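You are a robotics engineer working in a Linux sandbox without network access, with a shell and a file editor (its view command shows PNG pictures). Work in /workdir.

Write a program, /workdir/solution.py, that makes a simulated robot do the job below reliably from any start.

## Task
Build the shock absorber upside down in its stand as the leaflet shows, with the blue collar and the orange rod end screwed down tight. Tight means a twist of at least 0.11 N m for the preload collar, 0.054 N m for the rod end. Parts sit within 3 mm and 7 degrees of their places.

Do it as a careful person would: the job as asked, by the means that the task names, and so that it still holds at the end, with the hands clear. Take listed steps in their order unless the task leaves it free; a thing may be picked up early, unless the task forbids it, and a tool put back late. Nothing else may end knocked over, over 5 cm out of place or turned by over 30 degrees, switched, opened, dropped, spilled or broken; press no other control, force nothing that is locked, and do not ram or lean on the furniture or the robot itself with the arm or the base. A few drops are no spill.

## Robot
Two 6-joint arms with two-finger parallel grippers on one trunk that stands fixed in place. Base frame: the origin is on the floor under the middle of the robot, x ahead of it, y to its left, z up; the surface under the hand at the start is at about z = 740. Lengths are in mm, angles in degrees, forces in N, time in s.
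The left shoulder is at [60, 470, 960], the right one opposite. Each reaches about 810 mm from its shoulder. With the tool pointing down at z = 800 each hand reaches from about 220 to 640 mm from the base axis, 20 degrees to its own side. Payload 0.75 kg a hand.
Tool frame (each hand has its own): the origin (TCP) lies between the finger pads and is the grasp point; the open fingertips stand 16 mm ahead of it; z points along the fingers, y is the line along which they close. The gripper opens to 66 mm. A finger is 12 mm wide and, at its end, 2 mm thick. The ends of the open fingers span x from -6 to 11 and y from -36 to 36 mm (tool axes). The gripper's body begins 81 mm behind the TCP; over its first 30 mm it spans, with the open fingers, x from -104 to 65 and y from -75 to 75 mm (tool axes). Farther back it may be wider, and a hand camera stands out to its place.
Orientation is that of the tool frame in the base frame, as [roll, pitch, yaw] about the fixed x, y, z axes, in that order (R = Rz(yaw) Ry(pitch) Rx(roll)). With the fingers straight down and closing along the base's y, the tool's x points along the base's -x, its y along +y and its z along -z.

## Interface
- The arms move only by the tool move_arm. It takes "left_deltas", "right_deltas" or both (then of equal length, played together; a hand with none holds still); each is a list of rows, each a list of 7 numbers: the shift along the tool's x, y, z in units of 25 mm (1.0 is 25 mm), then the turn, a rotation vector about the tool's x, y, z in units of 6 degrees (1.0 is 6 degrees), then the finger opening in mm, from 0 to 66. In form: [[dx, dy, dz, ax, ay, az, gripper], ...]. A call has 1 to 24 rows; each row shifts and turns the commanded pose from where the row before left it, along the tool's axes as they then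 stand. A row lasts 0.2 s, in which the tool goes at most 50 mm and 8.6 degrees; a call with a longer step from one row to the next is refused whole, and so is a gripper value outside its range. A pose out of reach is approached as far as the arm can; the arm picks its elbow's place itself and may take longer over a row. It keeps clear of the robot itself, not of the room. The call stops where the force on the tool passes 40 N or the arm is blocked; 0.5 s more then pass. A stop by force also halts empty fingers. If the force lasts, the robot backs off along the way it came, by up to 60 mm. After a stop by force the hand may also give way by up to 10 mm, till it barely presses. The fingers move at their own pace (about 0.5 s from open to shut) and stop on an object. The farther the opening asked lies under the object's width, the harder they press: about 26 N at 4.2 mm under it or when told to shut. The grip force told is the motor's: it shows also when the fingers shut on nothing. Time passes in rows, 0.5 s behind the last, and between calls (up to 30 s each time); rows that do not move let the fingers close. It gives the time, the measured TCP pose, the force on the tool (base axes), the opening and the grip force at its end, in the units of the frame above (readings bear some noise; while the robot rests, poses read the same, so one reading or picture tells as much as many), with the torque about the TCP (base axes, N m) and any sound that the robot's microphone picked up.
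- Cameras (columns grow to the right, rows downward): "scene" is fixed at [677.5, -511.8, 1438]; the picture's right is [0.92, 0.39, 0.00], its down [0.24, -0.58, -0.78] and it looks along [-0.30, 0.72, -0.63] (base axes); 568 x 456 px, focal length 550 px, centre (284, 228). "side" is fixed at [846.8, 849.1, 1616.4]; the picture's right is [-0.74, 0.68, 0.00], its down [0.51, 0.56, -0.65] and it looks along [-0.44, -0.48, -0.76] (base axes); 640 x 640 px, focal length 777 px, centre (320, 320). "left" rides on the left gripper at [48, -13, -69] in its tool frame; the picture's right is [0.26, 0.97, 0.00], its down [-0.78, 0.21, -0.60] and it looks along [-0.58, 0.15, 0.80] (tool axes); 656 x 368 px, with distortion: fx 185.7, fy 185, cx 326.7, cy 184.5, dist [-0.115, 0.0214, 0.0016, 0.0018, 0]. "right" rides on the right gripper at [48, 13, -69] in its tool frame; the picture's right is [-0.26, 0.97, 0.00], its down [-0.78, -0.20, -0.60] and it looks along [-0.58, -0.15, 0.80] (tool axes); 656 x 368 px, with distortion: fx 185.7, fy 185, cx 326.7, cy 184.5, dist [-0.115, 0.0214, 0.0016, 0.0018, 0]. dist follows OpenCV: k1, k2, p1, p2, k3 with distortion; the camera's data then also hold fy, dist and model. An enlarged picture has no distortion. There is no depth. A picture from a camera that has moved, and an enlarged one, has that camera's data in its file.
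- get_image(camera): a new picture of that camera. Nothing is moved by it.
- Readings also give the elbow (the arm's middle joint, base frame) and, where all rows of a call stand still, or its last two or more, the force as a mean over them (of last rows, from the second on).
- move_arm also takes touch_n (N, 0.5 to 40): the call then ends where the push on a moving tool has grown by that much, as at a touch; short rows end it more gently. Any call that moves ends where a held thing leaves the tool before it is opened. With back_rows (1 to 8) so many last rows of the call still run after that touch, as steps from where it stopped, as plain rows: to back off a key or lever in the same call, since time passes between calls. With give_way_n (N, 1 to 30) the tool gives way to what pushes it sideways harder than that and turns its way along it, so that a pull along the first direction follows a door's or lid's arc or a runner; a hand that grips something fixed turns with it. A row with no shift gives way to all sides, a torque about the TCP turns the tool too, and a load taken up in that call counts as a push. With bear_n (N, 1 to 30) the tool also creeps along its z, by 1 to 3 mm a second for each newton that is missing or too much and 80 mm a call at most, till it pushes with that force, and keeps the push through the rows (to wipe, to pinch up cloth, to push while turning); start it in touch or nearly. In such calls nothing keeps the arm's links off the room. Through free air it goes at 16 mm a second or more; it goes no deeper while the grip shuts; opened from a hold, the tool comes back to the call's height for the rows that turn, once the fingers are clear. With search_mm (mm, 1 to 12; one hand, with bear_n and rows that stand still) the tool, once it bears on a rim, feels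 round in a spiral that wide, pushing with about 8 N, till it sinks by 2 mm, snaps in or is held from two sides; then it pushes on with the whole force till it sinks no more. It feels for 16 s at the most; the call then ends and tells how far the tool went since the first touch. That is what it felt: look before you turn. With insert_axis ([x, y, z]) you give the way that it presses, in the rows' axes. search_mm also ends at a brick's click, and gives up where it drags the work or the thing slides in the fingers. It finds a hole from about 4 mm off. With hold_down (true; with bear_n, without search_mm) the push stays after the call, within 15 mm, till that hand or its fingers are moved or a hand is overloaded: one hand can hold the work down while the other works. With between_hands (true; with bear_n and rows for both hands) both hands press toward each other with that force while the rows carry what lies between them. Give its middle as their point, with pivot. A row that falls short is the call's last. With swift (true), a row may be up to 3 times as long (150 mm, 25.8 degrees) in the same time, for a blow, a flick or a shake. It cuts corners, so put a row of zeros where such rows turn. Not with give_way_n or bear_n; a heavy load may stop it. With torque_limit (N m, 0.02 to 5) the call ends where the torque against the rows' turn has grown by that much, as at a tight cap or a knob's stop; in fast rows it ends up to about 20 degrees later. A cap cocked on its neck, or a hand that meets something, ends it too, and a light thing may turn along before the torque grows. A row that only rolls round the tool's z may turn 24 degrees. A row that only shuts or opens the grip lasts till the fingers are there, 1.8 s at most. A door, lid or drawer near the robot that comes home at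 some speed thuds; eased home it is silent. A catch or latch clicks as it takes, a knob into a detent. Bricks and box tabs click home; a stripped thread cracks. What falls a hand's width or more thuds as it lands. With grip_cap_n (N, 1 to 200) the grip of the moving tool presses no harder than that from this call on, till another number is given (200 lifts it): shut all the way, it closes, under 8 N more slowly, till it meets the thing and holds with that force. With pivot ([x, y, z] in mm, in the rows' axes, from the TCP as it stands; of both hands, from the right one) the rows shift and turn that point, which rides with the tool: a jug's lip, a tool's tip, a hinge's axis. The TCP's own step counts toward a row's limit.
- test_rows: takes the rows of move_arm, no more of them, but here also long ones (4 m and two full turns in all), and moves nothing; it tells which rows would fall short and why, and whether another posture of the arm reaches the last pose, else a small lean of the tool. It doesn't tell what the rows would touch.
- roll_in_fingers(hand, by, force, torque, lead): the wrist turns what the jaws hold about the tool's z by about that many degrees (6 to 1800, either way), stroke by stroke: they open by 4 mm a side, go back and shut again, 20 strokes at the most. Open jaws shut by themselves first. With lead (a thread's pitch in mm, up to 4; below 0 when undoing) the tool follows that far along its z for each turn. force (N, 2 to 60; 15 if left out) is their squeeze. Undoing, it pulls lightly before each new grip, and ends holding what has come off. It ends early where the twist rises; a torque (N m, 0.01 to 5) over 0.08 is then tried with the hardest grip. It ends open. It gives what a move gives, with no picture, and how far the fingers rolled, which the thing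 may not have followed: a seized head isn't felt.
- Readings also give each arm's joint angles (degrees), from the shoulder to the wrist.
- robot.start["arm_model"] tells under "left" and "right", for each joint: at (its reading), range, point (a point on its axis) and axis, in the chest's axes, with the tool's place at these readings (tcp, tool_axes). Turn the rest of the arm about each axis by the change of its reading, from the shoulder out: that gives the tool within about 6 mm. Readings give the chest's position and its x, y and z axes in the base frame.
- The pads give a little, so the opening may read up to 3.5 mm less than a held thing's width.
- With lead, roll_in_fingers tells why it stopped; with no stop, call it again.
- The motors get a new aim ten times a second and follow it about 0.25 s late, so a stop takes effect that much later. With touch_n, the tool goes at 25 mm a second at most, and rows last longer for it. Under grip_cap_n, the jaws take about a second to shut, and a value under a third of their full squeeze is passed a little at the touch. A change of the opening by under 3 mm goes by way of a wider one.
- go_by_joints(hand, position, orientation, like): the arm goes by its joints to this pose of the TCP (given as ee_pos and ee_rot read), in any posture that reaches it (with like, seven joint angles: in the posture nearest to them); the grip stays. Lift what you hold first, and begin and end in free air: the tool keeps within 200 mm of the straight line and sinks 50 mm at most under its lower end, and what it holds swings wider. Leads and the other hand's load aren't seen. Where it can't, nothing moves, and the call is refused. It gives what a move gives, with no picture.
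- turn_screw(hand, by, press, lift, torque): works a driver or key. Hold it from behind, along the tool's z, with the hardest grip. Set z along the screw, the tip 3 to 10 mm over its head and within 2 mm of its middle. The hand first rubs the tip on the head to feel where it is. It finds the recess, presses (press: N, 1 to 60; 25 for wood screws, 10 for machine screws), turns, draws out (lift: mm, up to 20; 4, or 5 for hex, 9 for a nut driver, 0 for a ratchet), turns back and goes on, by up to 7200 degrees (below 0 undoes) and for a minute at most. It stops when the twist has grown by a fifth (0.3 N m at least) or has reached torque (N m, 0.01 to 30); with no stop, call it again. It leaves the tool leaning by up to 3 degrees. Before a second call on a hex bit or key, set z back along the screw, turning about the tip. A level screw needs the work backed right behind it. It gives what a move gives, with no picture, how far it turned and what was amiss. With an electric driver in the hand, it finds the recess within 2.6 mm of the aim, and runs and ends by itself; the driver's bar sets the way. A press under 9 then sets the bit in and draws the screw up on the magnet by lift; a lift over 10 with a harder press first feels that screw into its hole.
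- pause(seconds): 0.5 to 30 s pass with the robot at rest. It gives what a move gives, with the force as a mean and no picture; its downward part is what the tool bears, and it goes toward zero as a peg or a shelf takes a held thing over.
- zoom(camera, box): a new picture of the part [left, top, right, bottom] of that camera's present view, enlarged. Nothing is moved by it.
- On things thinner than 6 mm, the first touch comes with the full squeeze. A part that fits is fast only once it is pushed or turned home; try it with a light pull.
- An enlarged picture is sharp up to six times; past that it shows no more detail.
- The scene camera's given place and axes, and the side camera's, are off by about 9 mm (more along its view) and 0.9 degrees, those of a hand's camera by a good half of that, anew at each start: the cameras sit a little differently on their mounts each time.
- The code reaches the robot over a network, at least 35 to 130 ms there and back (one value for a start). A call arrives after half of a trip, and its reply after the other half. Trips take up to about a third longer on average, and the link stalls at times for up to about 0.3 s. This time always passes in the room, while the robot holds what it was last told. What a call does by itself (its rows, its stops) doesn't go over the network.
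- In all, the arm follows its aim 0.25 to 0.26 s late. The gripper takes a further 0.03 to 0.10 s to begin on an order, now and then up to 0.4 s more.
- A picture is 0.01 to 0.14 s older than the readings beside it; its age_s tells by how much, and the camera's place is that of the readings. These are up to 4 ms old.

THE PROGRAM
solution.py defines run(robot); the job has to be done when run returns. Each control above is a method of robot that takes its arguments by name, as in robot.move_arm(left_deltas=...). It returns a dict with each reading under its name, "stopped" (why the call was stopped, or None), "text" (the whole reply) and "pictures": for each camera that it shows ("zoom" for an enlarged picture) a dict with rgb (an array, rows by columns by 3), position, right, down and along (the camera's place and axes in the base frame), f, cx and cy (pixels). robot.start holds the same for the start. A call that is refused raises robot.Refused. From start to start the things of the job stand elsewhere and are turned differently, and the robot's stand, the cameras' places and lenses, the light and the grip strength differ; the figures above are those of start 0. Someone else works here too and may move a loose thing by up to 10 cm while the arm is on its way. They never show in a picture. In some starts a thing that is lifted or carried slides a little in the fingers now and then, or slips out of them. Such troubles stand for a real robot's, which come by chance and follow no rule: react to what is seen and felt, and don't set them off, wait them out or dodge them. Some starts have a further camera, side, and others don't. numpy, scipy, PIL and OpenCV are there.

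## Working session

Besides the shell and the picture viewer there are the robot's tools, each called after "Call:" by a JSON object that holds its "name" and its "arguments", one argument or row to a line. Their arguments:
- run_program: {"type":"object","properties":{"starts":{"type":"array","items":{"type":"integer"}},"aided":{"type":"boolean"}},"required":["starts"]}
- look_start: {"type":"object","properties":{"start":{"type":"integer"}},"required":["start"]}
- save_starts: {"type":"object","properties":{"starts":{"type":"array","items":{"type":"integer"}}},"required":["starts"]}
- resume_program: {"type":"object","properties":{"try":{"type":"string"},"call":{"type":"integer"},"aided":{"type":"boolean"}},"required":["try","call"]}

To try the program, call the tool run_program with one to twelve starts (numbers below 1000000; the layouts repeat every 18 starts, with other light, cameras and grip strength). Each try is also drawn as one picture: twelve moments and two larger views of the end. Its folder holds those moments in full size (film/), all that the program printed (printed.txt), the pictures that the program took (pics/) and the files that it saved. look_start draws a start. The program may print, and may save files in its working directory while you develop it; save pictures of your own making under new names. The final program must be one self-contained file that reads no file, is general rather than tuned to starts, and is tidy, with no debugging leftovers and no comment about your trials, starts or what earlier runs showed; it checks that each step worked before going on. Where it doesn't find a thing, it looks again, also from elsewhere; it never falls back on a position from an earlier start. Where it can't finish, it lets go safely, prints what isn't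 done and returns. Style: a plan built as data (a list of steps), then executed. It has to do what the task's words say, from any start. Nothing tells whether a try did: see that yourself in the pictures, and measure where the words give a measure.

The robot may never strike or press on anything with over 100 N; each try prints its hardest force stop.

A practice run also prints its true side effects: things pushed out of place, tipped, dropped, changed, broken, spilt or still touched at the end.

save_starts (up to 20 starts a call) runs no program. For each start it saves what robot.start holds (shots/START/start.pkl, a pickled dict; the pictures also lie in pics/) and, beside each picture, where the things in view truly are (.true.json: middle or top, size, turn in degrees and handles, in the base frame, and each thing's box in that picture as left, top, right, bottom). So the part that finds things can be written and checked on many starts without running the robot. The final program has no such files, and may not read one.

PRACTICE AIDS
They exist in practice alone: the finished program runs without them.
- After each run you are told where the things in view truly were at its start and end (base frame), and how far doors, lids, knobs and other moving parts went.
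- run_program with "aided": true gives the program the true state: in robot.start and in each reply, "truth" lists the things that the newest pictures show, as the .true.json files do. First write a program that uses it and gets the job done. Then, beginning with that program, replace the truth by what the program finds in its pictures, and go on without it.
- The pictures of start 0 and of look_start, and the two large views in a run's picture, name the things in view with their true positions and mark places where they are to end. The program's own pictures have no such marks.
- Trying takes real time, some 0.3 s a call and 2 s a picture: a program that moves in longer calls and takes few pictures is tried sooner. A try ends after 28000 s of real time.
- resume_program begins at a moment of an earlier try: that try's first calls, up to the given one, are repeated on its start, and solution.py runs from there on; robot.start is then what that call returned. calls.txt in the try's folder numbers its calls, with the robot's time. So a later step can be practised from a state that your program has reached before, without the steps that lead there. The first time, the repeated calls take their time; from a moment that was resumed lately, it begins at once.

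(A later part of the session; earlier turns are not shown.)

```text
Not done: put the shock body into the stand; put the preload collar on; screw the preload collar tight; put the bump stop on; put the coil spring on; put the spring seat on; put the rod end on; screw the rod end tight; look the finished shock over; take the hands clear

start 112: the program ran to its end; ended at 1057 s after 720 calls; force stops 0; side effects: none; picture: runs/028_start112/film.png
truly, at the start (base frame, mm): shock stand middle [447.0, 132.0, 755.0], turned 74.0 degrees; shock body middle [487.0, -41.0, 804.0], turned -93.0 degrees; bump stop middle [454.0, -255.0, 745.0], turned 82.0 degrees; coil spring middle [326.0, -37.0, 772.0], turned 96.0 degrees; spring seat middle [340.0, 133.0, 746.0], turned 23.0 degrees; preload collar middle [529.0, 40.0, 744.0], turned 99.0 degrees; rod end middle [294.0, -116.0, 753.0], turned 100.0 degrees; shock parts holder middle [452.0, -89.0, 751.0], turned -93.0 degrees; throttle lever middle [590.0, -171.0, 796.0], slid to -0.0 (shut -22.0, open 22.0); transmitter power switch middle [578.0, -208.0, 780.0], turned to -12.0 degrees (shut -12.0, open 12.0); lamp board jig middle [585.0, -60.0, 749.0], turned -90.0 degrees; leaflet middle [423.0, 438.0, 873.0], turned -90.0 degrees
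truly, at the end (base frame, mm): shock stand middle [413.0, 81.0, 755.0], turned 68.0 degrees; shock body middle [412.0, 81.0, 813.0], turned -115.0 degrees; bump stop middle [413.0, 81.0, 832.0], turned 130.0 degrees; coil spring middle [413.0, 81.0, 821.0], turned 102.0 degrees; spring seat middle [413.0, 81.0, 855.0], turned 34.0 degrees; preload collar middle [412.0, 81.0, 785.0], turned 92.0 degrees; rod end middle [412.0, 81.0, 875.0], turned 172.0 degrees; leaflet middle [423.0, 438.0, 873.0], turned -90.0 degrees; left tow shackle middle [372.0, -610.0, 827.0], turned to 0.0 degrees (shut 0.0, open 100.0); temperature dial middle [462.0, -552.0, 816.0], turned to 0.0 degrees (shut 0.0, open 240.0); sandpaper sheet middle [383.0, -546.0, 741.0], its own corners [[406.0, -494.0, 740.0], [327.0, -536.0, 740.0], [360.0, -598.0, 740.0], [439.0, -556.0, 740.0]], 100% lying open; soldering station middle [567.0, -550.0, 794.0], turned -90.0 degrees; iron cord middle [534.0, -425.0, 748.0]; left front truck wheel middle [304.0, -706.0, 793.0], turned to 0.0 degrees (shut 0.0, open 360.0)
truly, parts that move: throttle lever slides from -22 (shut) to 22 (open) mm: -0 at the start, -0 to -0 on the way, -0 at the end; transmitter power switch turns from -12 (shut) to 12 (open) degrees: -12 at the start, -12 to -12 on the way, -12 at the end; steering wheel turns from -35 (shut) to 35 (open) degrees: -0 at the start, -0 to -0 on the way, -0 at the end; temperature dial turns from 0 (shut) to 240 (open) degrees: 0 at the start, 0 to 0 on the way, 0 at the end; left front truck wheel turns from 0 (shut) to 360 (open) degrees: 0 at the start, 0 to 0 on the way, 0 at the end; left tow shackle turns from 0 (shut) to 100 (open) degrees: 0 at the start, 0 to 0 on the way, 0 at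 the end
bring the stand within reach: the stand is not where it was
put the rod end on: the rod end does not go into its place
The shock absorber is built.

start 113: the program ran to its end; ended at 1021 s after 671 calls; force stops 0; side effects: none; picture: runs/028_start113/film.png
truly, at the start (base frame, mm): shock stand middle [487.0, 139.0, 755.0], turned -93.0 degrees; shock body middle [539.0, -13.0, 804.0], turned -92.0 degrees; bump stop middle [394.0, 109.0, 745.0], turned 109.0 degrees; coil spring middle [366.0, 7.0, 772.0], turned 95.0 degrees; spring seat middle [443.0, 19.0, 749.0], turned -59.0 degrees; preload collar middle [500.0, -139.0, 750.0], turned -133.0 degrees; rod end middle [350.0, 46.0, 753.0], turned 44.0 degrees; shock parts holder middle [505.0, -62.0, 751.0], turned -92.0 degrees; leaflet middle [447.0, 486.0, 873.0], turned -87.0 degrees; throttle lever middle [640.0, -121.0, 796.0], slid to -0.0 (shut -22.0, open 22.0); transmitter power switch middle [628.0, -158.0, 780.0], turned to -12.0 degrees (shut -12.0, open 12.0); steering wheel middle [646.0, -205.0, 789.0], turned to -0.0 degrees (shut -35.0, open 35.0); transmitter battery middle [663.0, -155.0, 786.0], turned -86.0 degrees; lamp board jig middle [635.0, -10.0, 749.0], turned -90.0 degrees; radio transmitter middle [657.0, -164.0, 788.0], turned -86.0 degrees; spare tailgate middle [643.0, 314.0, 745.0], turned -101.0 degrees
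truly, at the end (base frame, mm): shock stand middle [493.0, 137.0, 755.0], turned -105.0 degrees; shock body middle [493.0, 137.0, 813.0], turned -108.0 degrees; bump stop middle [494.0, 137.0, 832.0], turned 81.0 degrees; coil spring middle [494.0, 137.0, 821.0], turned 109.0 degrees; spring seat middle [494.0, 137.0, 855.0], turned -9.0 degrees; preload collar middle [493.0, 137.0, 785.0], turned 156.0 degrees; rod end middle [493.0, 137.0, 875.0], turned -138.0 degrees; leaflet middle [447.0, 486.0, 873.0], turned -87.0 degrees; temperature dial middle [512.0, -502.0, 816.0], turned to 0.0 degrees (shut 0.0, open 240.0); sandpaper sheet middle [433.0, -496.0, 741.0], its own corners [[456.0, -444.0, 740.0], [377.0, -486.0, 740.0], [410.0, -548.0, 740.0], [489.0, -506.0, 740.0]], 100% lying open; soldering station switch middle [494.0, -454.0, 762.0], turned to -12.0 degrees (shut -12.0, open 12.0); tie rod middle [438.0, -623.0, 806.0], slid to 0.0 (shut -8.0, open 8.0); left front truck wheel middle [354.0, -656.0, 793.0], turned to 0.0 degrees (shut 0.0, open 360.0); soldering station middle [617.0, -499.0, 794.0], turned -90.0 degrees
truly, parts that move: throttle lever slides from -22 (shut) to 22 (open) mm: -0 at the start, -0 to -0 on the way, -0 at the end; transmitter power switch turns from -12 (shut) to 12 (open) degrees: -12 at the start, -12 to -12 on the way, -12 at the end; steering wheel turns from -35 (shut) to 35 (open) degrees: -0 at the start, -0 to -0 on the way, -0 at the end; temperature dial turns from 0 (shut) to 240 (open) degrees: 0 at the start, 0 to 0 on the way, 0 at the end; soldering station switch turns from -12 (shut) to 12 (open) degrees: -12 at the start, -12 to -12 on the way, -12 at the end; tie rod slides from -8 (shut) to 8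 (open) mm: 0 at the start, 0 to 0 on the way, 0 at the end; left front truck wheel turns from 0 (shut) to 360 (open) degrees: 0 at the start, 0 to 0 on the way, 0 at the end
look the finished shock over: the rod end is not seen in its place
look the finished shock over: the rod end is not seen in its place
Not done: look the finished shock over; take the hands clear

start 114: the program ran to its end; ended at 938 s after 653 calls; force stops 0; side effects: none; picture: runs/028_start114/film.png
truly, at the start (base frame, mm): shock stand middle [393.0, 208.0, 755.0], turned -81.0 degrees; shock body middle [451.0, 72.0, 804.0], turned -97.0 degrees; bump stop middle [375.0, 114.0, 751.0], turned -138.0 degrees; coil spring middle [506.0, 15.0, 772.0], turned -143.0 degrees; spring seat middle [478.0, 239.0, 746.0], turned -177.0 degrees; preload collar middle [308.0, 38.0, 744.0], turned 108.0 degrees; rod end middle [511.0, -25.0, 753.0], turned 23.0 degrees; shock parts holder middle [413.0, 27.0, 751.0], turned -97.0 degrees; throttle lever middle [590.0, -21.0, 796.0], slid to -0.0 (shut -22.0, open 22.0); transmitter power switch middle [578.0, -58.0, 780.0], turned to -12.0 degrees (shut -12.0, open 12.0); steering wheel middle [596.0, -105.0, 789.0], turned to -0.0 degrees (shut -35.0, open 35.0); transmitter battery middle [613.0, -55.0, 786.0], turned -86.0 degrees; radio transmitter middle [607.0, -64.0, 788.0], turned -86.0 degrees; lamp board jig middle [585.0, 90.0, 749.0], turned -90.0 degrees; soldering iron middle [652.0, -215.0, 788.0], turned -90.0 degrees; lamp lead middle [650.0, 53.0, 744.0]
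truly, at the end (base frame, mm): shock stand middle [392.0, 209.0, 755.0], turned -88.0 degrees; shock body middle [392.0, 209.0, 813.0], turned -91.0 degrees; bump stop middle [392.0, 209.0, 832.0], turned -139.0 degrees; coil spring middle [392.0, 209.0, 821.0], turned -120.0 degrees; spring seat middle [392.0, 209.0, 855.0], turned 154.0 degrees; preload collar middle [392.0, 209.0, 785.0], turned 81.0 degrees; rod end middle [392.0, 209.0, 875.0], turned -178.0 degrees; temperature dial middle [462.0, -402.0, 816.0], turned to 0.0 degrees (shut 0.0, open 240.0); leaflet middle [404.0, 542.0, 873.0], turned -95.0 degrees; tie rod middle [388.0, -523.0, 806.0], slid to 0.0 (shut -8.0, open 8.0); left front truck wheel middle [304.0, -556.0, 793.0], turned to 0.0 degrees (shut 0.0, open 360.0); sandpaper sheet middle [383.0, -396.0, 741.0], its own corners [[406.0, -344.0, 740.0], [327.0, -386.0, 740.0], [360.0, -448.0, 740.0], [439.0, -406.0, 740.0]], 100% lying open; soldering station middle [567.0, -400.0, 794.0], turned -90.0 degrees; right front truck wheel middle [496.0, -556.0, 793.0], turned to 0.0 degrees (shut 0.0, open 360.0); model truck middle [400.0, -709.0, 834.0], turned -90.0 degrees; truck body shell middle [400.0, -733.0, 892.0], turned -90.0 degrees
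truly, parts that move: throttle lever slides from -22 (shut) to 22 (open) mm: -0 at the start, -0 to -0 on the way, -0 at the end; transmitter power switch turns from -12 (shut) to 12 (open) degrees: -12 at the start, -12 to -12 on the way, -12 at the end; steering wheel turns from -35 (shut) to 35 (open) degrees: -0 at the start, -0 to -0 on the way, -0 at the end; temperature dial turns from 0 (shut) to 240 (open) degrees: 0 at the start, 0 to 0 on the way, 0 at the end; left tow shackle turns from 0 (shut) to 100 (open) degrees: 0 at the start, 0 to 0 on the way, 0 at the end; right tow shackle turns from 0 (shut) to 100 (open) degrees: 0 at the start, 0 to 0 on the way, 0 at the end; tie rod slides from -8 (shut) to 8 (open) mm: 0 at the start, 0 to 0 on the way, 0 at the end; left steering knuckle turns from -14 (shut) to 14 (open) degrees: 0 at the start, 0 to 0 on the way, 0 at the end
The shock absorber is built.

start 116: the program ran to its end; ended at 1157 s after 754 calls; force stops 0; side effects: none; picture: runs/028_start116/film.png
truly, at the start (base frame, mm): shock stand middle [436.0, 225.0, 755.0], turned -62.0 degrees; shock body middle [471.0, -16.0, 804.0], turned -90.0 degrees; bump stop middle [452.0, 33.0, 746.0], turned -2.0 degrees; coil spring middle [502.0, 88.0, 772.0], turned 104.0 degrees; spring seat middle [323.0, -188.0, 746.0], turned -121.0 degrees; preload collar middle [468.0, -276.0, 744.0], turned -143.0 degrees; rod end middle [360.0, -82.0, 753.0], turned -108.0 degrees; shock parts holder middle [439.0, -66.0, 751.0], turned -90.0 degrees; spare tailgate middle [593.0, 314.0, 745.0], turned -101.0 degrees; throttle lever middle [590.0, -121.0, 796.0], slid to -0.0 (shut -22.0, open 22.0); spare hood middle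 [611.0, 151.0, 744.0], turned -77.0 degrees; leaflet middle [408.0, 565.0, 873.0], turned -93.0 degrees; transmitter power switch middle [578.0, -158.0, 780.0], turned to -12.0 degrees (shut -12.0, open 12.0); lamp board jig middle [585.0, -10.0, 749.0], turned -90.0 degrees; steering wheel middle [596.0, -205.0, 789.0], turned to -0.0 degrees (shut -35.0, open 35.0); transmitter battery middle [613.0, -155.0, 786.0], turned -86.0 degrees
truly, at the end (base frame, mm): shock stand middle [438.0, 227.0, 755.0], turned -66.0 degrees; shock body middle [438.0, 227.0, 813.0], turned -69.0 degrees; bump stop middle [438.0, 227.0, 832.0], turned -24.0 degrees; coil spring middle [438.0, 227.0, 821.0], turned 108.0 degrees; spring seat middle [438.0, 227.0, 855.0], turned -126.0 degrees; preload collar middle [438.0, 227.0, 785.0], turned 172.0 degrees; rod end middle [438.0, 227.0, 875.0], turned 5.0 degrees; right tow shackle middle [428.0, -560.0, 827.0], turned to 0.0 degrees (shut 0.0, open 100.0); temperature dial middle [462.0, -502.0, 816.0], turned to 0.0 degrees (shut 0.0, open 240.0); leaflet middle [408.0, 565.0, 873.0], turned -93.0 degrees; sandpaper sheet middle [383.0, -496.0, 741.0], its own corners [[406.0, -444.0, 740.0], [327.0, -486.0, 740.0], [360.0, -548.0, 740.0], [439.0, -506.0, 740.0]], 100% lying open; soldering station middle [567.0, -499.0, 794.0], turned -90.0 degrees; left front truck wheel middle [304.0, -656.0, 793.0], turned to 0.0 degrees (shut 0.0, open 360.0); iron cord middle [534.0, -375.0, 748.0]
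truly, parts that move: throttle lever slides from -22 (shut) to 22 (open) mm: -0 at the start, -0 to -0 on the way, -0 at the end; transmitter power switch turns from -12 (shut) to 12 (open) degrees: -12 at the start, -12 to -12 on the way, -12 at the end; steering wheel turns from -35 (shut) to 35 (open) degrees: -0 at the start, -0 to -0 on the way, -0 at the end; temperature dial turns from 0 (shut) to 240 (open) degrees: 0 at the start, 0 to 0 on the way, 0 at the end; right tow shackle turns from 0 (shut) to 100 (open) degrees: 0 at the start, 0 to 0 on the way, 0 at the end; left front truck wheel turns from 0 (shut) to 360 (open) degrees: 0 at the start, 0 to 0 on the way, 0 at the end; soldering station switch turns from -12 (shut) to 12 (open) degrees: -12 at the start, -12 to -12 on the way, -12 at the end; right front truck wheel turns from 0 (shut) to 360 (open) degrees: 0 at the start, 0 to 0 on the way, 0 at the end
The shock absorber is built.

start 118: the program ran to its end; ended at 896 s after 610 calls; force stops 0; side effects: none; picture: runs/028_start118/film.png
truly, at the start (base frame, mm): shock stand middle [425.0, 242.0, 755.0], turned -173.0 degrees; shock body middle [463.0, 95.0, 804.0], turned -90.0 degrees; bump stop middle [506.0, -76.0, 745.0], turned 117.0 degrees; coil spring middle [519.0, 133.0, 772.0], turned -18.0 degrees; spring seat middle [334.0, 169.0, 746.0], turned 67.0 degrees; preload collar middle [450.0, 146.0, 748.0], turned 65.0 degrees; rod end middle [366.0, -24.0, 753.0], turned -77.0 degrees; shock parts holder middle [431.0, 45.0, 751.0], turned -90.0 degrees; transmitter power switch middle [578.0, -58.0, 780.0], turned to -12.0 degrees (shut -12.0, open 12.0); throttle lever middle [590.0,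 -21.0, 796.0], slid to -0.0 (shut -22.0, open 22.0); steering wheel middle [596.0, -105.0, 789.0], turned to -0.0 degrees (shut -35.0, open 35.0); transmitter battery middle [613.0, -55.0, 786.0], turned -86.0 degrees; radio transmitter middle [607.0, -64.0, 788.0], turned -86.0 degrees; iron cord middle [534.0, -275.0, 748.0]; soldering iron middle [652.0, -215.0, 788.0], turned -90.0 degrees; lamp board jig middle [585.0, 90.0, 749.0], turned -90.0 degrees
truly, at the end (base frame, mm): shock stand middle [424.0, 243.0, 755.0], turned -179.0 degrees; shock body middle [424.0, 243.0, 813.0], turned -2.0 degrees; bump stop middle [424.0, 243.0, 832.0], turned 153.0 degrees; coil spring middle [424.0, 242.0, 821.0], turned -18.0 degrees; spring seat middle [424.0, 243.0, 855.0], turned 68.0 degrees; preload collar middle [424.0, 243.0, 785.0], turned 107.0 degrees; rod end middle [424.0, 243.0, 875.0], turned -1.0 degrees; left tow shackle middle [372.0, -460.0, 827.0], turned to 0.0 degrees (shut 0.0, open 100.0); right tow shackle middle [428.0, -460.0, 827.0], turned to 0.0 degrees (shut 0.0, open 100.0); temperature dial middle [462.0, -402.0, 816.0], turned to 0.0 degrees (shut 0.0, open 240.0); tie rod middle [388.0, -523.0, 806.0], slid to 0.0 (shut -8.0, open 8.0); left steering knuckle middle [330.0, -553.0, 795.0], turned to 0.0 degrees (shut -14.0, open 14.0); left front truck wheel middle [304.0, -556.0, 793.0], turned to 0.0 degrees (shut 0.0, open 360.0); leaflet middle [393.0, 585.0, 873.0], turned -89.0 degrees; soldering station switch middle [444.0, -354.0, 762.0], turned to -12.0 degrees (shut -12.0, open 12.0); sandpaper sheet middle [383.0, -396.0, 741.0], its own corners [[406.0, -344.0, 740.0], [327.0, -386.0, 740.0], [360.0, -448.0, 740.0], [439.0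, -406.0, 740.0]], 100% lying open
truly, parts that move: transmitter power switch turns from -12 (shut) to 12 (open) degrees: -12 at the start, -12 to -12 on the way, -12 at the end; throttle lever slides from -22 (shut) to 22 (open) mm: -0 at the start, -0 to -0 on the way, -0 at the end; steering wheel turns from -35 (shut) to 35 (open) degrees: -0 at the start, -0 to -0 on the way, -0 at the end; temperature dial turns from 0 (shut) to 240 (open) degrees: 0 at the start, 0 to 0 on the way, 0 at the end; left tow shackle turns from 0 (shut) to 100 (open) degrees: 0 at the start, 0 to 0 on the way, 0 at the end; right tow shackle turns from 0 (shut) to 100 (open) degrees: 0 at the start, 0 to 0 on the way, 0 at the end; soldering station switch turns from -12 (shut) to 12 (open) degrees: -12 at the start, -12 to -12 on the way, -12 at the end; tie rod slides from -8 (shut) to 8 (open) mm: 0 at the start, 0 to 0 on the way, 0 at the end
The shock absorber is built.

start 119: the program ran to its end; ended at 1332 s after 822 calls; force stops 0; side effects: none; picture: runs/028_start119/film.png
truly, at the start (base frame, mm): shock stand middle [363.0, 130.0, 755.0], turned -123.0 degrees; shock body middle [483.0, -77.0, 804.0], turned -94.0 degrees; bump stop middle [453.0, 190.0, 745.0], turned -49.0 degrees; coil spring middle [491.0, 0.0, 752.0], turned 175.0 degrees; spring seat middle [315.0, -82.0, 746.0], turned 4.0 degrees; preload collar middle [501.0, -205.0, 750.0], turned 99.0 degrees; rod end middle [444.0, -109.0, 759.0], turned 90.0 degrees; shock parts holder middle [448.0, -124.0, 751.0], turned -94.0 degrees; leaflet middle [407.0, 448.0, 873.0], turned -96.0 degrees; throttle lever middle [590.0, -171.0, 796.0], slid to -0.0 (shut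 -22.0, open 22.0); lamp board jig middle [585.0, -60.0, 749.0], turned -90.0 degrees; transmitter power switch middle [578.0, -208.0, 780.0], turned to -12.0 degrees (shut -12.0, open 12.0); transmitter battery middle [613.0, -205.0, 786.0], turned -86.0 degrees; radio transmitter middle [607.0, -214.0, 788.0], turned -86.0 degrees; spare tailgate middle [593.0, 264.0, 745.0], turned -101.0 degrees; steering wheel middle [596.0, -255.0, 789.0], turned to -0.0 degrees (shut -35.0, open 35.0)
truly, at the end (base frame, mm): shock stand middle [364.0, 131.0, 755.0], turned -129.0 degrees; shock body middle [364.0, 132.0, 813.0], turned -132.0 degrees; bump stop middle [364.0, 132.0, 832.0], turned -44.0 degrees; coil spring middle [364.0, 132.0, 821.0], turned -45.0 degrees; spring seat middle [363.0, 132.0, 855.0], turned 57.0 degrees; preload collar middle [364.0, 132.0, 785.0], turned 176.0 degrees; rod end middle [364.0, 132.0, 875.0], turned 139.0 degrees; leaflet middle [407.0, 448.0, 873.0], turned -96.0 degrees; left tow shackle middle [372.0, -610.0, 827.0], turned to 0.0 degrees (shut 0.0, open 100.0); temperature dial middle [462.0, -552.0, 816.0], turned to 0.0 degrees (shut 0.0, open 240.0); right tow shackle middle [428.0, -610.0, 827.0], turned to 0.0 degrees (shut 0.0, open 100.0); sandpaper sheet middle [383.0, -546.0, 741.0], its own corners [[406.0, -494.0, 740.0], [327.0, -536.0, 740.0], [360.0, -598.0, 740.0], [439.0, -556.0, 740.0]], 100% lying open; soldering station middle [567.0, -549.0, 794.0], turned -90.0 degrees; iron cord middle [534.0, -425.0, 748.0]; left front truck wheel middle [304.0, -706.0, 793.0], turned to 0.0 degrees (shut 0.0, open 360.0)
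truly, parts that move: throttle lever slides from -22 (shut) to 22 (open) mm: -0 at the start, -0 to -0 on the way, -0 at the end; transmitter power switch turns from -12 (shut) to 12 (open) degrees: -12 at the start, -12 to -12 on the way, -12 at the end; steering wheel turns from -35 (shut) to 35 (open) degrees: -0 at the start, -0 to -0 on the way, -0 at the end; left tow shackle turns from 0 (shut) to 100 (open) degrees: 0 at the start, 0 to 0 on the way, 0 at the end; temperature dial turns from 0 (shut) to 240 (open) degrees: 0 at the start, 0 to 0 on the way, 0 at the end; right tow shackle turns from 0 (shut) to 100 (open) degrees: 0 at the start, 0 to 0 on the way, 0 at the end; tie rod slides from -8 (shut) to 8 (open) mm: 0 at the start, 0 to 0 on the way, 0 at the end; left steering knuckle turns from -14 (shut) to 14 (open) degrees: 0 at the start, 0 to 0 on the way, 0 at the end
put the preload collar on: the preload collar is not where it was
The shock absorber is built.

start 121: the program ran to its end; ended at 1198 s after 804 calls; force stops 0; side effects: none; picture: runs/028_start121/film.png
truly, at the start (base frame, mm): shock stand middle [465.0, 11.0, 755.0], turned 103.0 degrees; shock body middle [473.0, -102.0, 804.0], turned -90.0 degrees; bump stop middle [449.0, -313.0, 745.0], turned 44.0 degrees; coil spring middle [378.0, 60.0, 772.0], turned -139.0 degrees; spring seat middle [500.0, -318.0, 746.0], turned -4.0 degrees; preload collar middle [322.0, -131.0, 744.0], turned -127.0 degrees; rod end middle [331.0, 1.0, 753.0], turned 168.0 degrees; shock parts holder middle [440.0, -152.0, 751.0], turned -90.0 degrees; throttle lever middle [590.0, -221.0, 796.0], slid to -0.0 (shut -22.0, open 22.0); transmitter power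 switch middle [578.0, -258.0, 780.0], turned to -12.0 degrees (shut -12.0, open 12.0); steering wheel middle [596.0, -305.0, 789.0], turned to -0.0 degrees (shut -35.0, open 35.0); spare hood middle [611.0, 51.0, 744.0], turned -77.0 degrees; transmitter battery middle [613.0, -255.0, 786.0], turned -86.0 degrees; lamp board jig middle [585.0, -110.0, 749.0], turned -90.0 degrees; radio transmitter middle [607.0, -264.0, 788.0], turned -86.0 degrees; spare tailgate middle [593.0, 214.0, 745.0], turned -101.0 degrees
truly, at the end (base frame, mm): shock stand middle [452.0, 37.0, 755.0], turned 96.0 degrees; bump stop middle [452.0, 36.0, 832.0], turned -169.0 degrees; coil spring middle [452.0, 37.0, 821.0], turned -133.0 degrees; spring seat middle [452.0, 37.0, 855.0], turned -157.0 degrees; preload collar middle [452.0, 36.0, 785.0], turned -114.0 degrees; rod end middle [452.0, 36.0, 875.0], turned -145.0 degrees; leaflet middle [400.0, 423.0, 873.0], turned -86.0 degrees; temperature dial middle [462.0, -602.0, 816.0], turned to 0.0 degrees (shut 0.0, open 240.0); left tow shackle middle [372.0, -660.0, 827.0], turned to 0.0 degrees (shut 0.0, open 100.0); soldering station switch middle [444.0, -554.0, 762.0], turned to -12.0 degrees (shut -12.0, open 12.0); soldering station middle [567.0, -599.0, 794.0], turned -90.0 degrees; sandpaper sheet middle [383.0, -596.0, 741.0], its own corners [[406.0, -544.0, 740.0], [327.0, -586.0, 740.0], [360.0, -648.0, 740.0], [439.0, -606.0, 740.0]], 100% lying open; iron cord middle [534.0, -475.0, 748.0]; steering wheel middle [596.0, -305.0, 789.0], turned to -0.0 degrees (shut -35.0, open 35.0); transmitter power switch middle [578.0, -258.0, 780.0], turned to -12.0 degrees (shut -12.0, open 12.0); shock parts holder middle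 [441.0, -151.0, 751.0], turned -90.0 degrees
truly, parts that move: throttle lever slides from -22 (shut) to 22 (open) mm: -0 at the start, -0 to -0 on the way, -0 at the end; transmitter power switch turns from -12 (shut) to 12 (open) degrees: -12 at the start, -12 to -12 on the way, -12 at the end; steering wheel turns from -35 (shut) to 35 (open) degrees: -0 at the start, -0 to -0 on the way, -0 at the end; temperature dial turns from 0 (shut) to 240 (open) degrees: 0 at the start, 0 to 0 on the way, 0 at the end; left tow shackle turns from 0 (shut) to 100 (open) degrees: 0 at the start, 0 to 0 on the way, 0 at the end; soldering station switch turns from -12 (shut) to 12 (open) degrees: -12 at the start, -12 to -12 on the way, -12 at the end
The shock absorber is built.

start 122: the program ran to its end; ended at 1255 s after 792 calls; force stops 0; side effects: none; picture: runs/028_start122/film.png
truly, at the start (base frame, mm): shock stand middle [341.0, 84.0, 755.0], turned -82.0 degrees; shock body middle [403.0, -114.0, 804.0], turned -94.0 degrees; bump stop middle [263.0, 14.0, 745.0], turned 31.0 degrees; coil spring middle [412.0, -329.0, 772.0], turned -99.0 degrees; spring seat middle [350.0, -57.0, 746.0], turned -142.0 degrees; preload collar middle [251.0, -195.0, 744.0], turned -1.0 degrees; rod end middle [450.0, -20.0, 753.0], turned 143.0 degrees; shock parts holder middle [367.0, -162.0, 751.0], turned -94.0 degrees; leaflet middle [366.0, 366.0, 873.0], turned -91.0 degrees; throttle lever middle [540.0, -221.0, 796.0], slid to -0.0 (shut -22.0, open 22.0); lamp board jig middle [535.0, -110.0, 749.0], turned -90.0 degrees; transmitter power switch middle [528.0, -258.0, 780.0], turned to -12.0 degrees (shut -12.0, open 12.0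); spare tailgate middle [543.0, 214.0, 745.0], turned -101.0 degrees; transmitter battery middle [563.0, -255.0, 786.0], turned -86.0 degrees; spare hood middle [561.0, 51.0, 744.0], turned -77.0 degrees; radio transmitter middle [557.0, -264.0, 788.0], turned -86.0 degrees
truly, at the end (base frame, mm): shock stand middle [311.0, 44.0, 755.0], turned -87.0 degrees; shock body middle [311.0, 44.0, 813.0], turned -91.0 degrees; bump stop middle [311.0, 44.0, 832.0], turned -13.0 degrees; coil spring middle [311.0, 44.0, 821.0], turned -69.0 degrees; spring seat middle [311.0, 44.0, 855.0], turned -34.0 degrees; preload collar middle [311.0, 44.0, 785.0], turned -108.0 degrees; rod end middle [311.0, 44.0, 875.0], turned 164.0 degrees; leaflet middle [366.0, 366.0, 873.0], turned -91.0 degrees; temperature dial middle [412.0, -602.0, 816.0], turned to 0.0 degrees (shut 0.0, open 240.0); left tow shackle middle [322.0, -660.0, 827.0], turned to 0.0 degrees (shut 0.0, open 100.0); soldering station switch middle [394.0, -554.0, 762.0], turned to -12.0 degrees (shut -12.0, open 12.0); right tow shackle middle [378.0, -660.0, 827.0], turned to 0.0 degrees (shut 0.0, open 100.0); soldering station middle [517.0, -599.0, 794.0], turned -90.0 degrees; sandpaper sheet middle [333.0, -596.0, 741.0], its own corners [[356.0, -544.0, 740.0], [277.0, -586.0, 740.0], [310.0, -648.0, 740.0], [389.0, -606.0, 740.0]], 100% lying open; iron cord middle [484.0, -475.0, 748.0]; steering wheel middle [546.0, -305.0, 789.0], turned to -0.0 degrees (shut -35.0, open 35.0)
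truly, parts that move: throttle lever slides from -22 (shut) to 22 (open) mm: -0 at the start, -0 to -0 on the way, -0 at the end; transmitter power switch turns from -12 (shut) to 12 (open) degrees: -12 at the start, -12 to -12 on the way, -12 at the end; steering wheel turns from -35 (shut) to 35 (open) degrees: -0 at the start, -0 to -0 on the way, -0 at the end; temperature dial turns from 0 (shut) to 240 (open) degrees: 0 at the start, 0 to 0 on the way, 0 at the end; soldering station switch turns from -12 (shut) to 12 (open) degrees: -12 at the start, -12 to -12 on the way, -12 at the end; left tow shackle turns from 0 (shut) to 100 (open) degrees: 0 at the start, 0 to 0 on the way, 0 at the end; right tow shackle turns from 0 (shut) to 100 (open) degrees: 0 at the start, 0 to 0 on the way, 0 at the end
The shock absorber is built.

start 123: the program ran to its end; ended at 1093 s after 665 calls; force stops 0; side effects: none; picture: runs/028_start123/film.png
truly, at the start (base frame, mm): shock stand middle [413.0, 109.0, 755.0], turned 108.0 degrees; shock body middle [477.0, -79.0, 804.0], turned -87.0 degrees; bump stop middle [318.0, -102.0, 745.0], turned -12.0 degrees; coil spring middle [519.0, 1.0, 772.0], turned 133.0 degrees; spring seat middle [343.0, -189.0, 746.0], turned 42.0 degrees; preload collar middle [302.0, -8.0, 744.0], turned 153.0 degrees; rod end middle [370.0, -2.0, 753.0], turned -114.0 degrees; shock parts holder middle [448.0, -131.0, 751.0], turned -87.0 degrees; throttle lever middle [590.0, -171.0, 796.0], slid to -0.0 (shut -22.0, open 22.0); transmitter power switch middle [578.0, -208.0, 780.0], turned to -12.0 degrees (shut -12.0, open 12.0); steering wheel middle [596.0, -255.0, 789.0], turned to -0.0 degrees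 (shut -35.0, open 35.0); transmitter battery middle [613.0, -205.0, 786.0], turned -86.0 degrees; radio transmitter middle [607.0, -214.0, 788.0], turned -86.0 degrees; lamp board jig middle [585.0, -60.0, 749.0], turned -90.0 degrees; soldering iron middle [652.0, -365.0, 788.0], turned -90.0 degrees; iron cord middle [534.0, -425.0, 748.0]
truly, at the end (base frame, mm): shock stand middle [416.0, 108.0, 755.0], turned 100.0 degrees; shock body middle [416.0, 108.0, 813.0], turned -83.0 degrees; bump stop middle [417.0, 108.0, 832.0], turned -7.0 degrees; coil spring middle [417.0, 108.0, 821.0], turned 121.0 degrees; spring seat middle [416.0, 108.0, 855.0], turned 55.0 degrees; preload collar middle [416.0, 108.0, 785.0], turned 76.0 degrees; rod end middle [416.0, 108.0, 875.0], turned -7.0 degrees; leaflet middle [386.0, 517.0, 873.0], turned -92.0 degrees; left tow shackle middle [372.0, -610.0, 827.0], turned to 0.0 degrees (shut 0.0, open 100.0); temperature dial middle [462.0, -552.0, 816.0], turned to 0.0 degrees (shut 0.0, open 240.0); soldering station switch middle [444.0, -504.0, 762.0], turned to -12.0 degrees (shut -12.0, open 12.0); sandpaper sheet middle [383.0, -546.0, 741.0], its own corners [[406.0, -494.0, 740.0], [327.0, -536.0, 740.0], [360.0, -598.0, 740.0], [439.0, -556.0, 740.0]], 100% lying open; soldering station middle [567.0, -550.0, 794.0], turned -90.0 degrees; iron cord middle [534.0, -425.0, 748.0]; left front truck wheel middle [304.0, -706.0, 793.0], turned to 0.0 degrees (shut 0.0, open 360.0); steering wheel middle [596.0, -255.0, 789.0], turned to -0.0 degrees (shut -35.0, open 35.0)
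truly, parts that move: throttle lever slides from -22 (shut) to 22 (open) mm: -0 at the start, -0 to -0 on the way, -0 at the end; transmitter power switch turns from -12 (shut) to 12 (open) degrees: -12 at the start, -12 to -12 on the way, -12 at the end; steering wheel turns from -35 (shut) to 35 (open) degrees: -0 at the start, -0 to -0 on the way, -0 at the end; temperature dial turns from 0 (shut) to 240 (open) degrees: 0 at the start, 0 to 0 on the way, 0 at the end; left tow shackle turns from 0 (shut) to 100 (open) degrees: 0 at the start, 0 to 0 on the way, 0 at the end; right tow shackle turns from 0 (shut) to 100 (open) degrees: 0 at the start, 0 to 0 on the way, 0 at the end; soldering station switch turns from -12 (shut) to 12 (open) degrees: -12 at the start, -12 to -12 on the way, -12 at the end; left front truck wheel turns from 0 (shut) to 360 (open) degrees: 0 at the start, 0 to 0 on the way, 0 at the end
put the spring seat on: the spring seat is not where it was
The shock absorber is built.
```

```bash
cd /workdir; wc -l src/*.py; ls runs | tail -15
```

```text
  112 src/00_head.py
  223 src/10_shapes.py
  279 src/20_vision.py
   56 src/30_kin.py
  263 src/40_arm.py
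  326 src/50_bench.py
  578 src/60_job.py
 1837 total
027_start88
027_start89
027_start90
028_start108
028_start110
028_start111
028_start112
028_start113
028_start114
028_start116
028_start118
028_start119
028_start121
028_start122
028_start123
```

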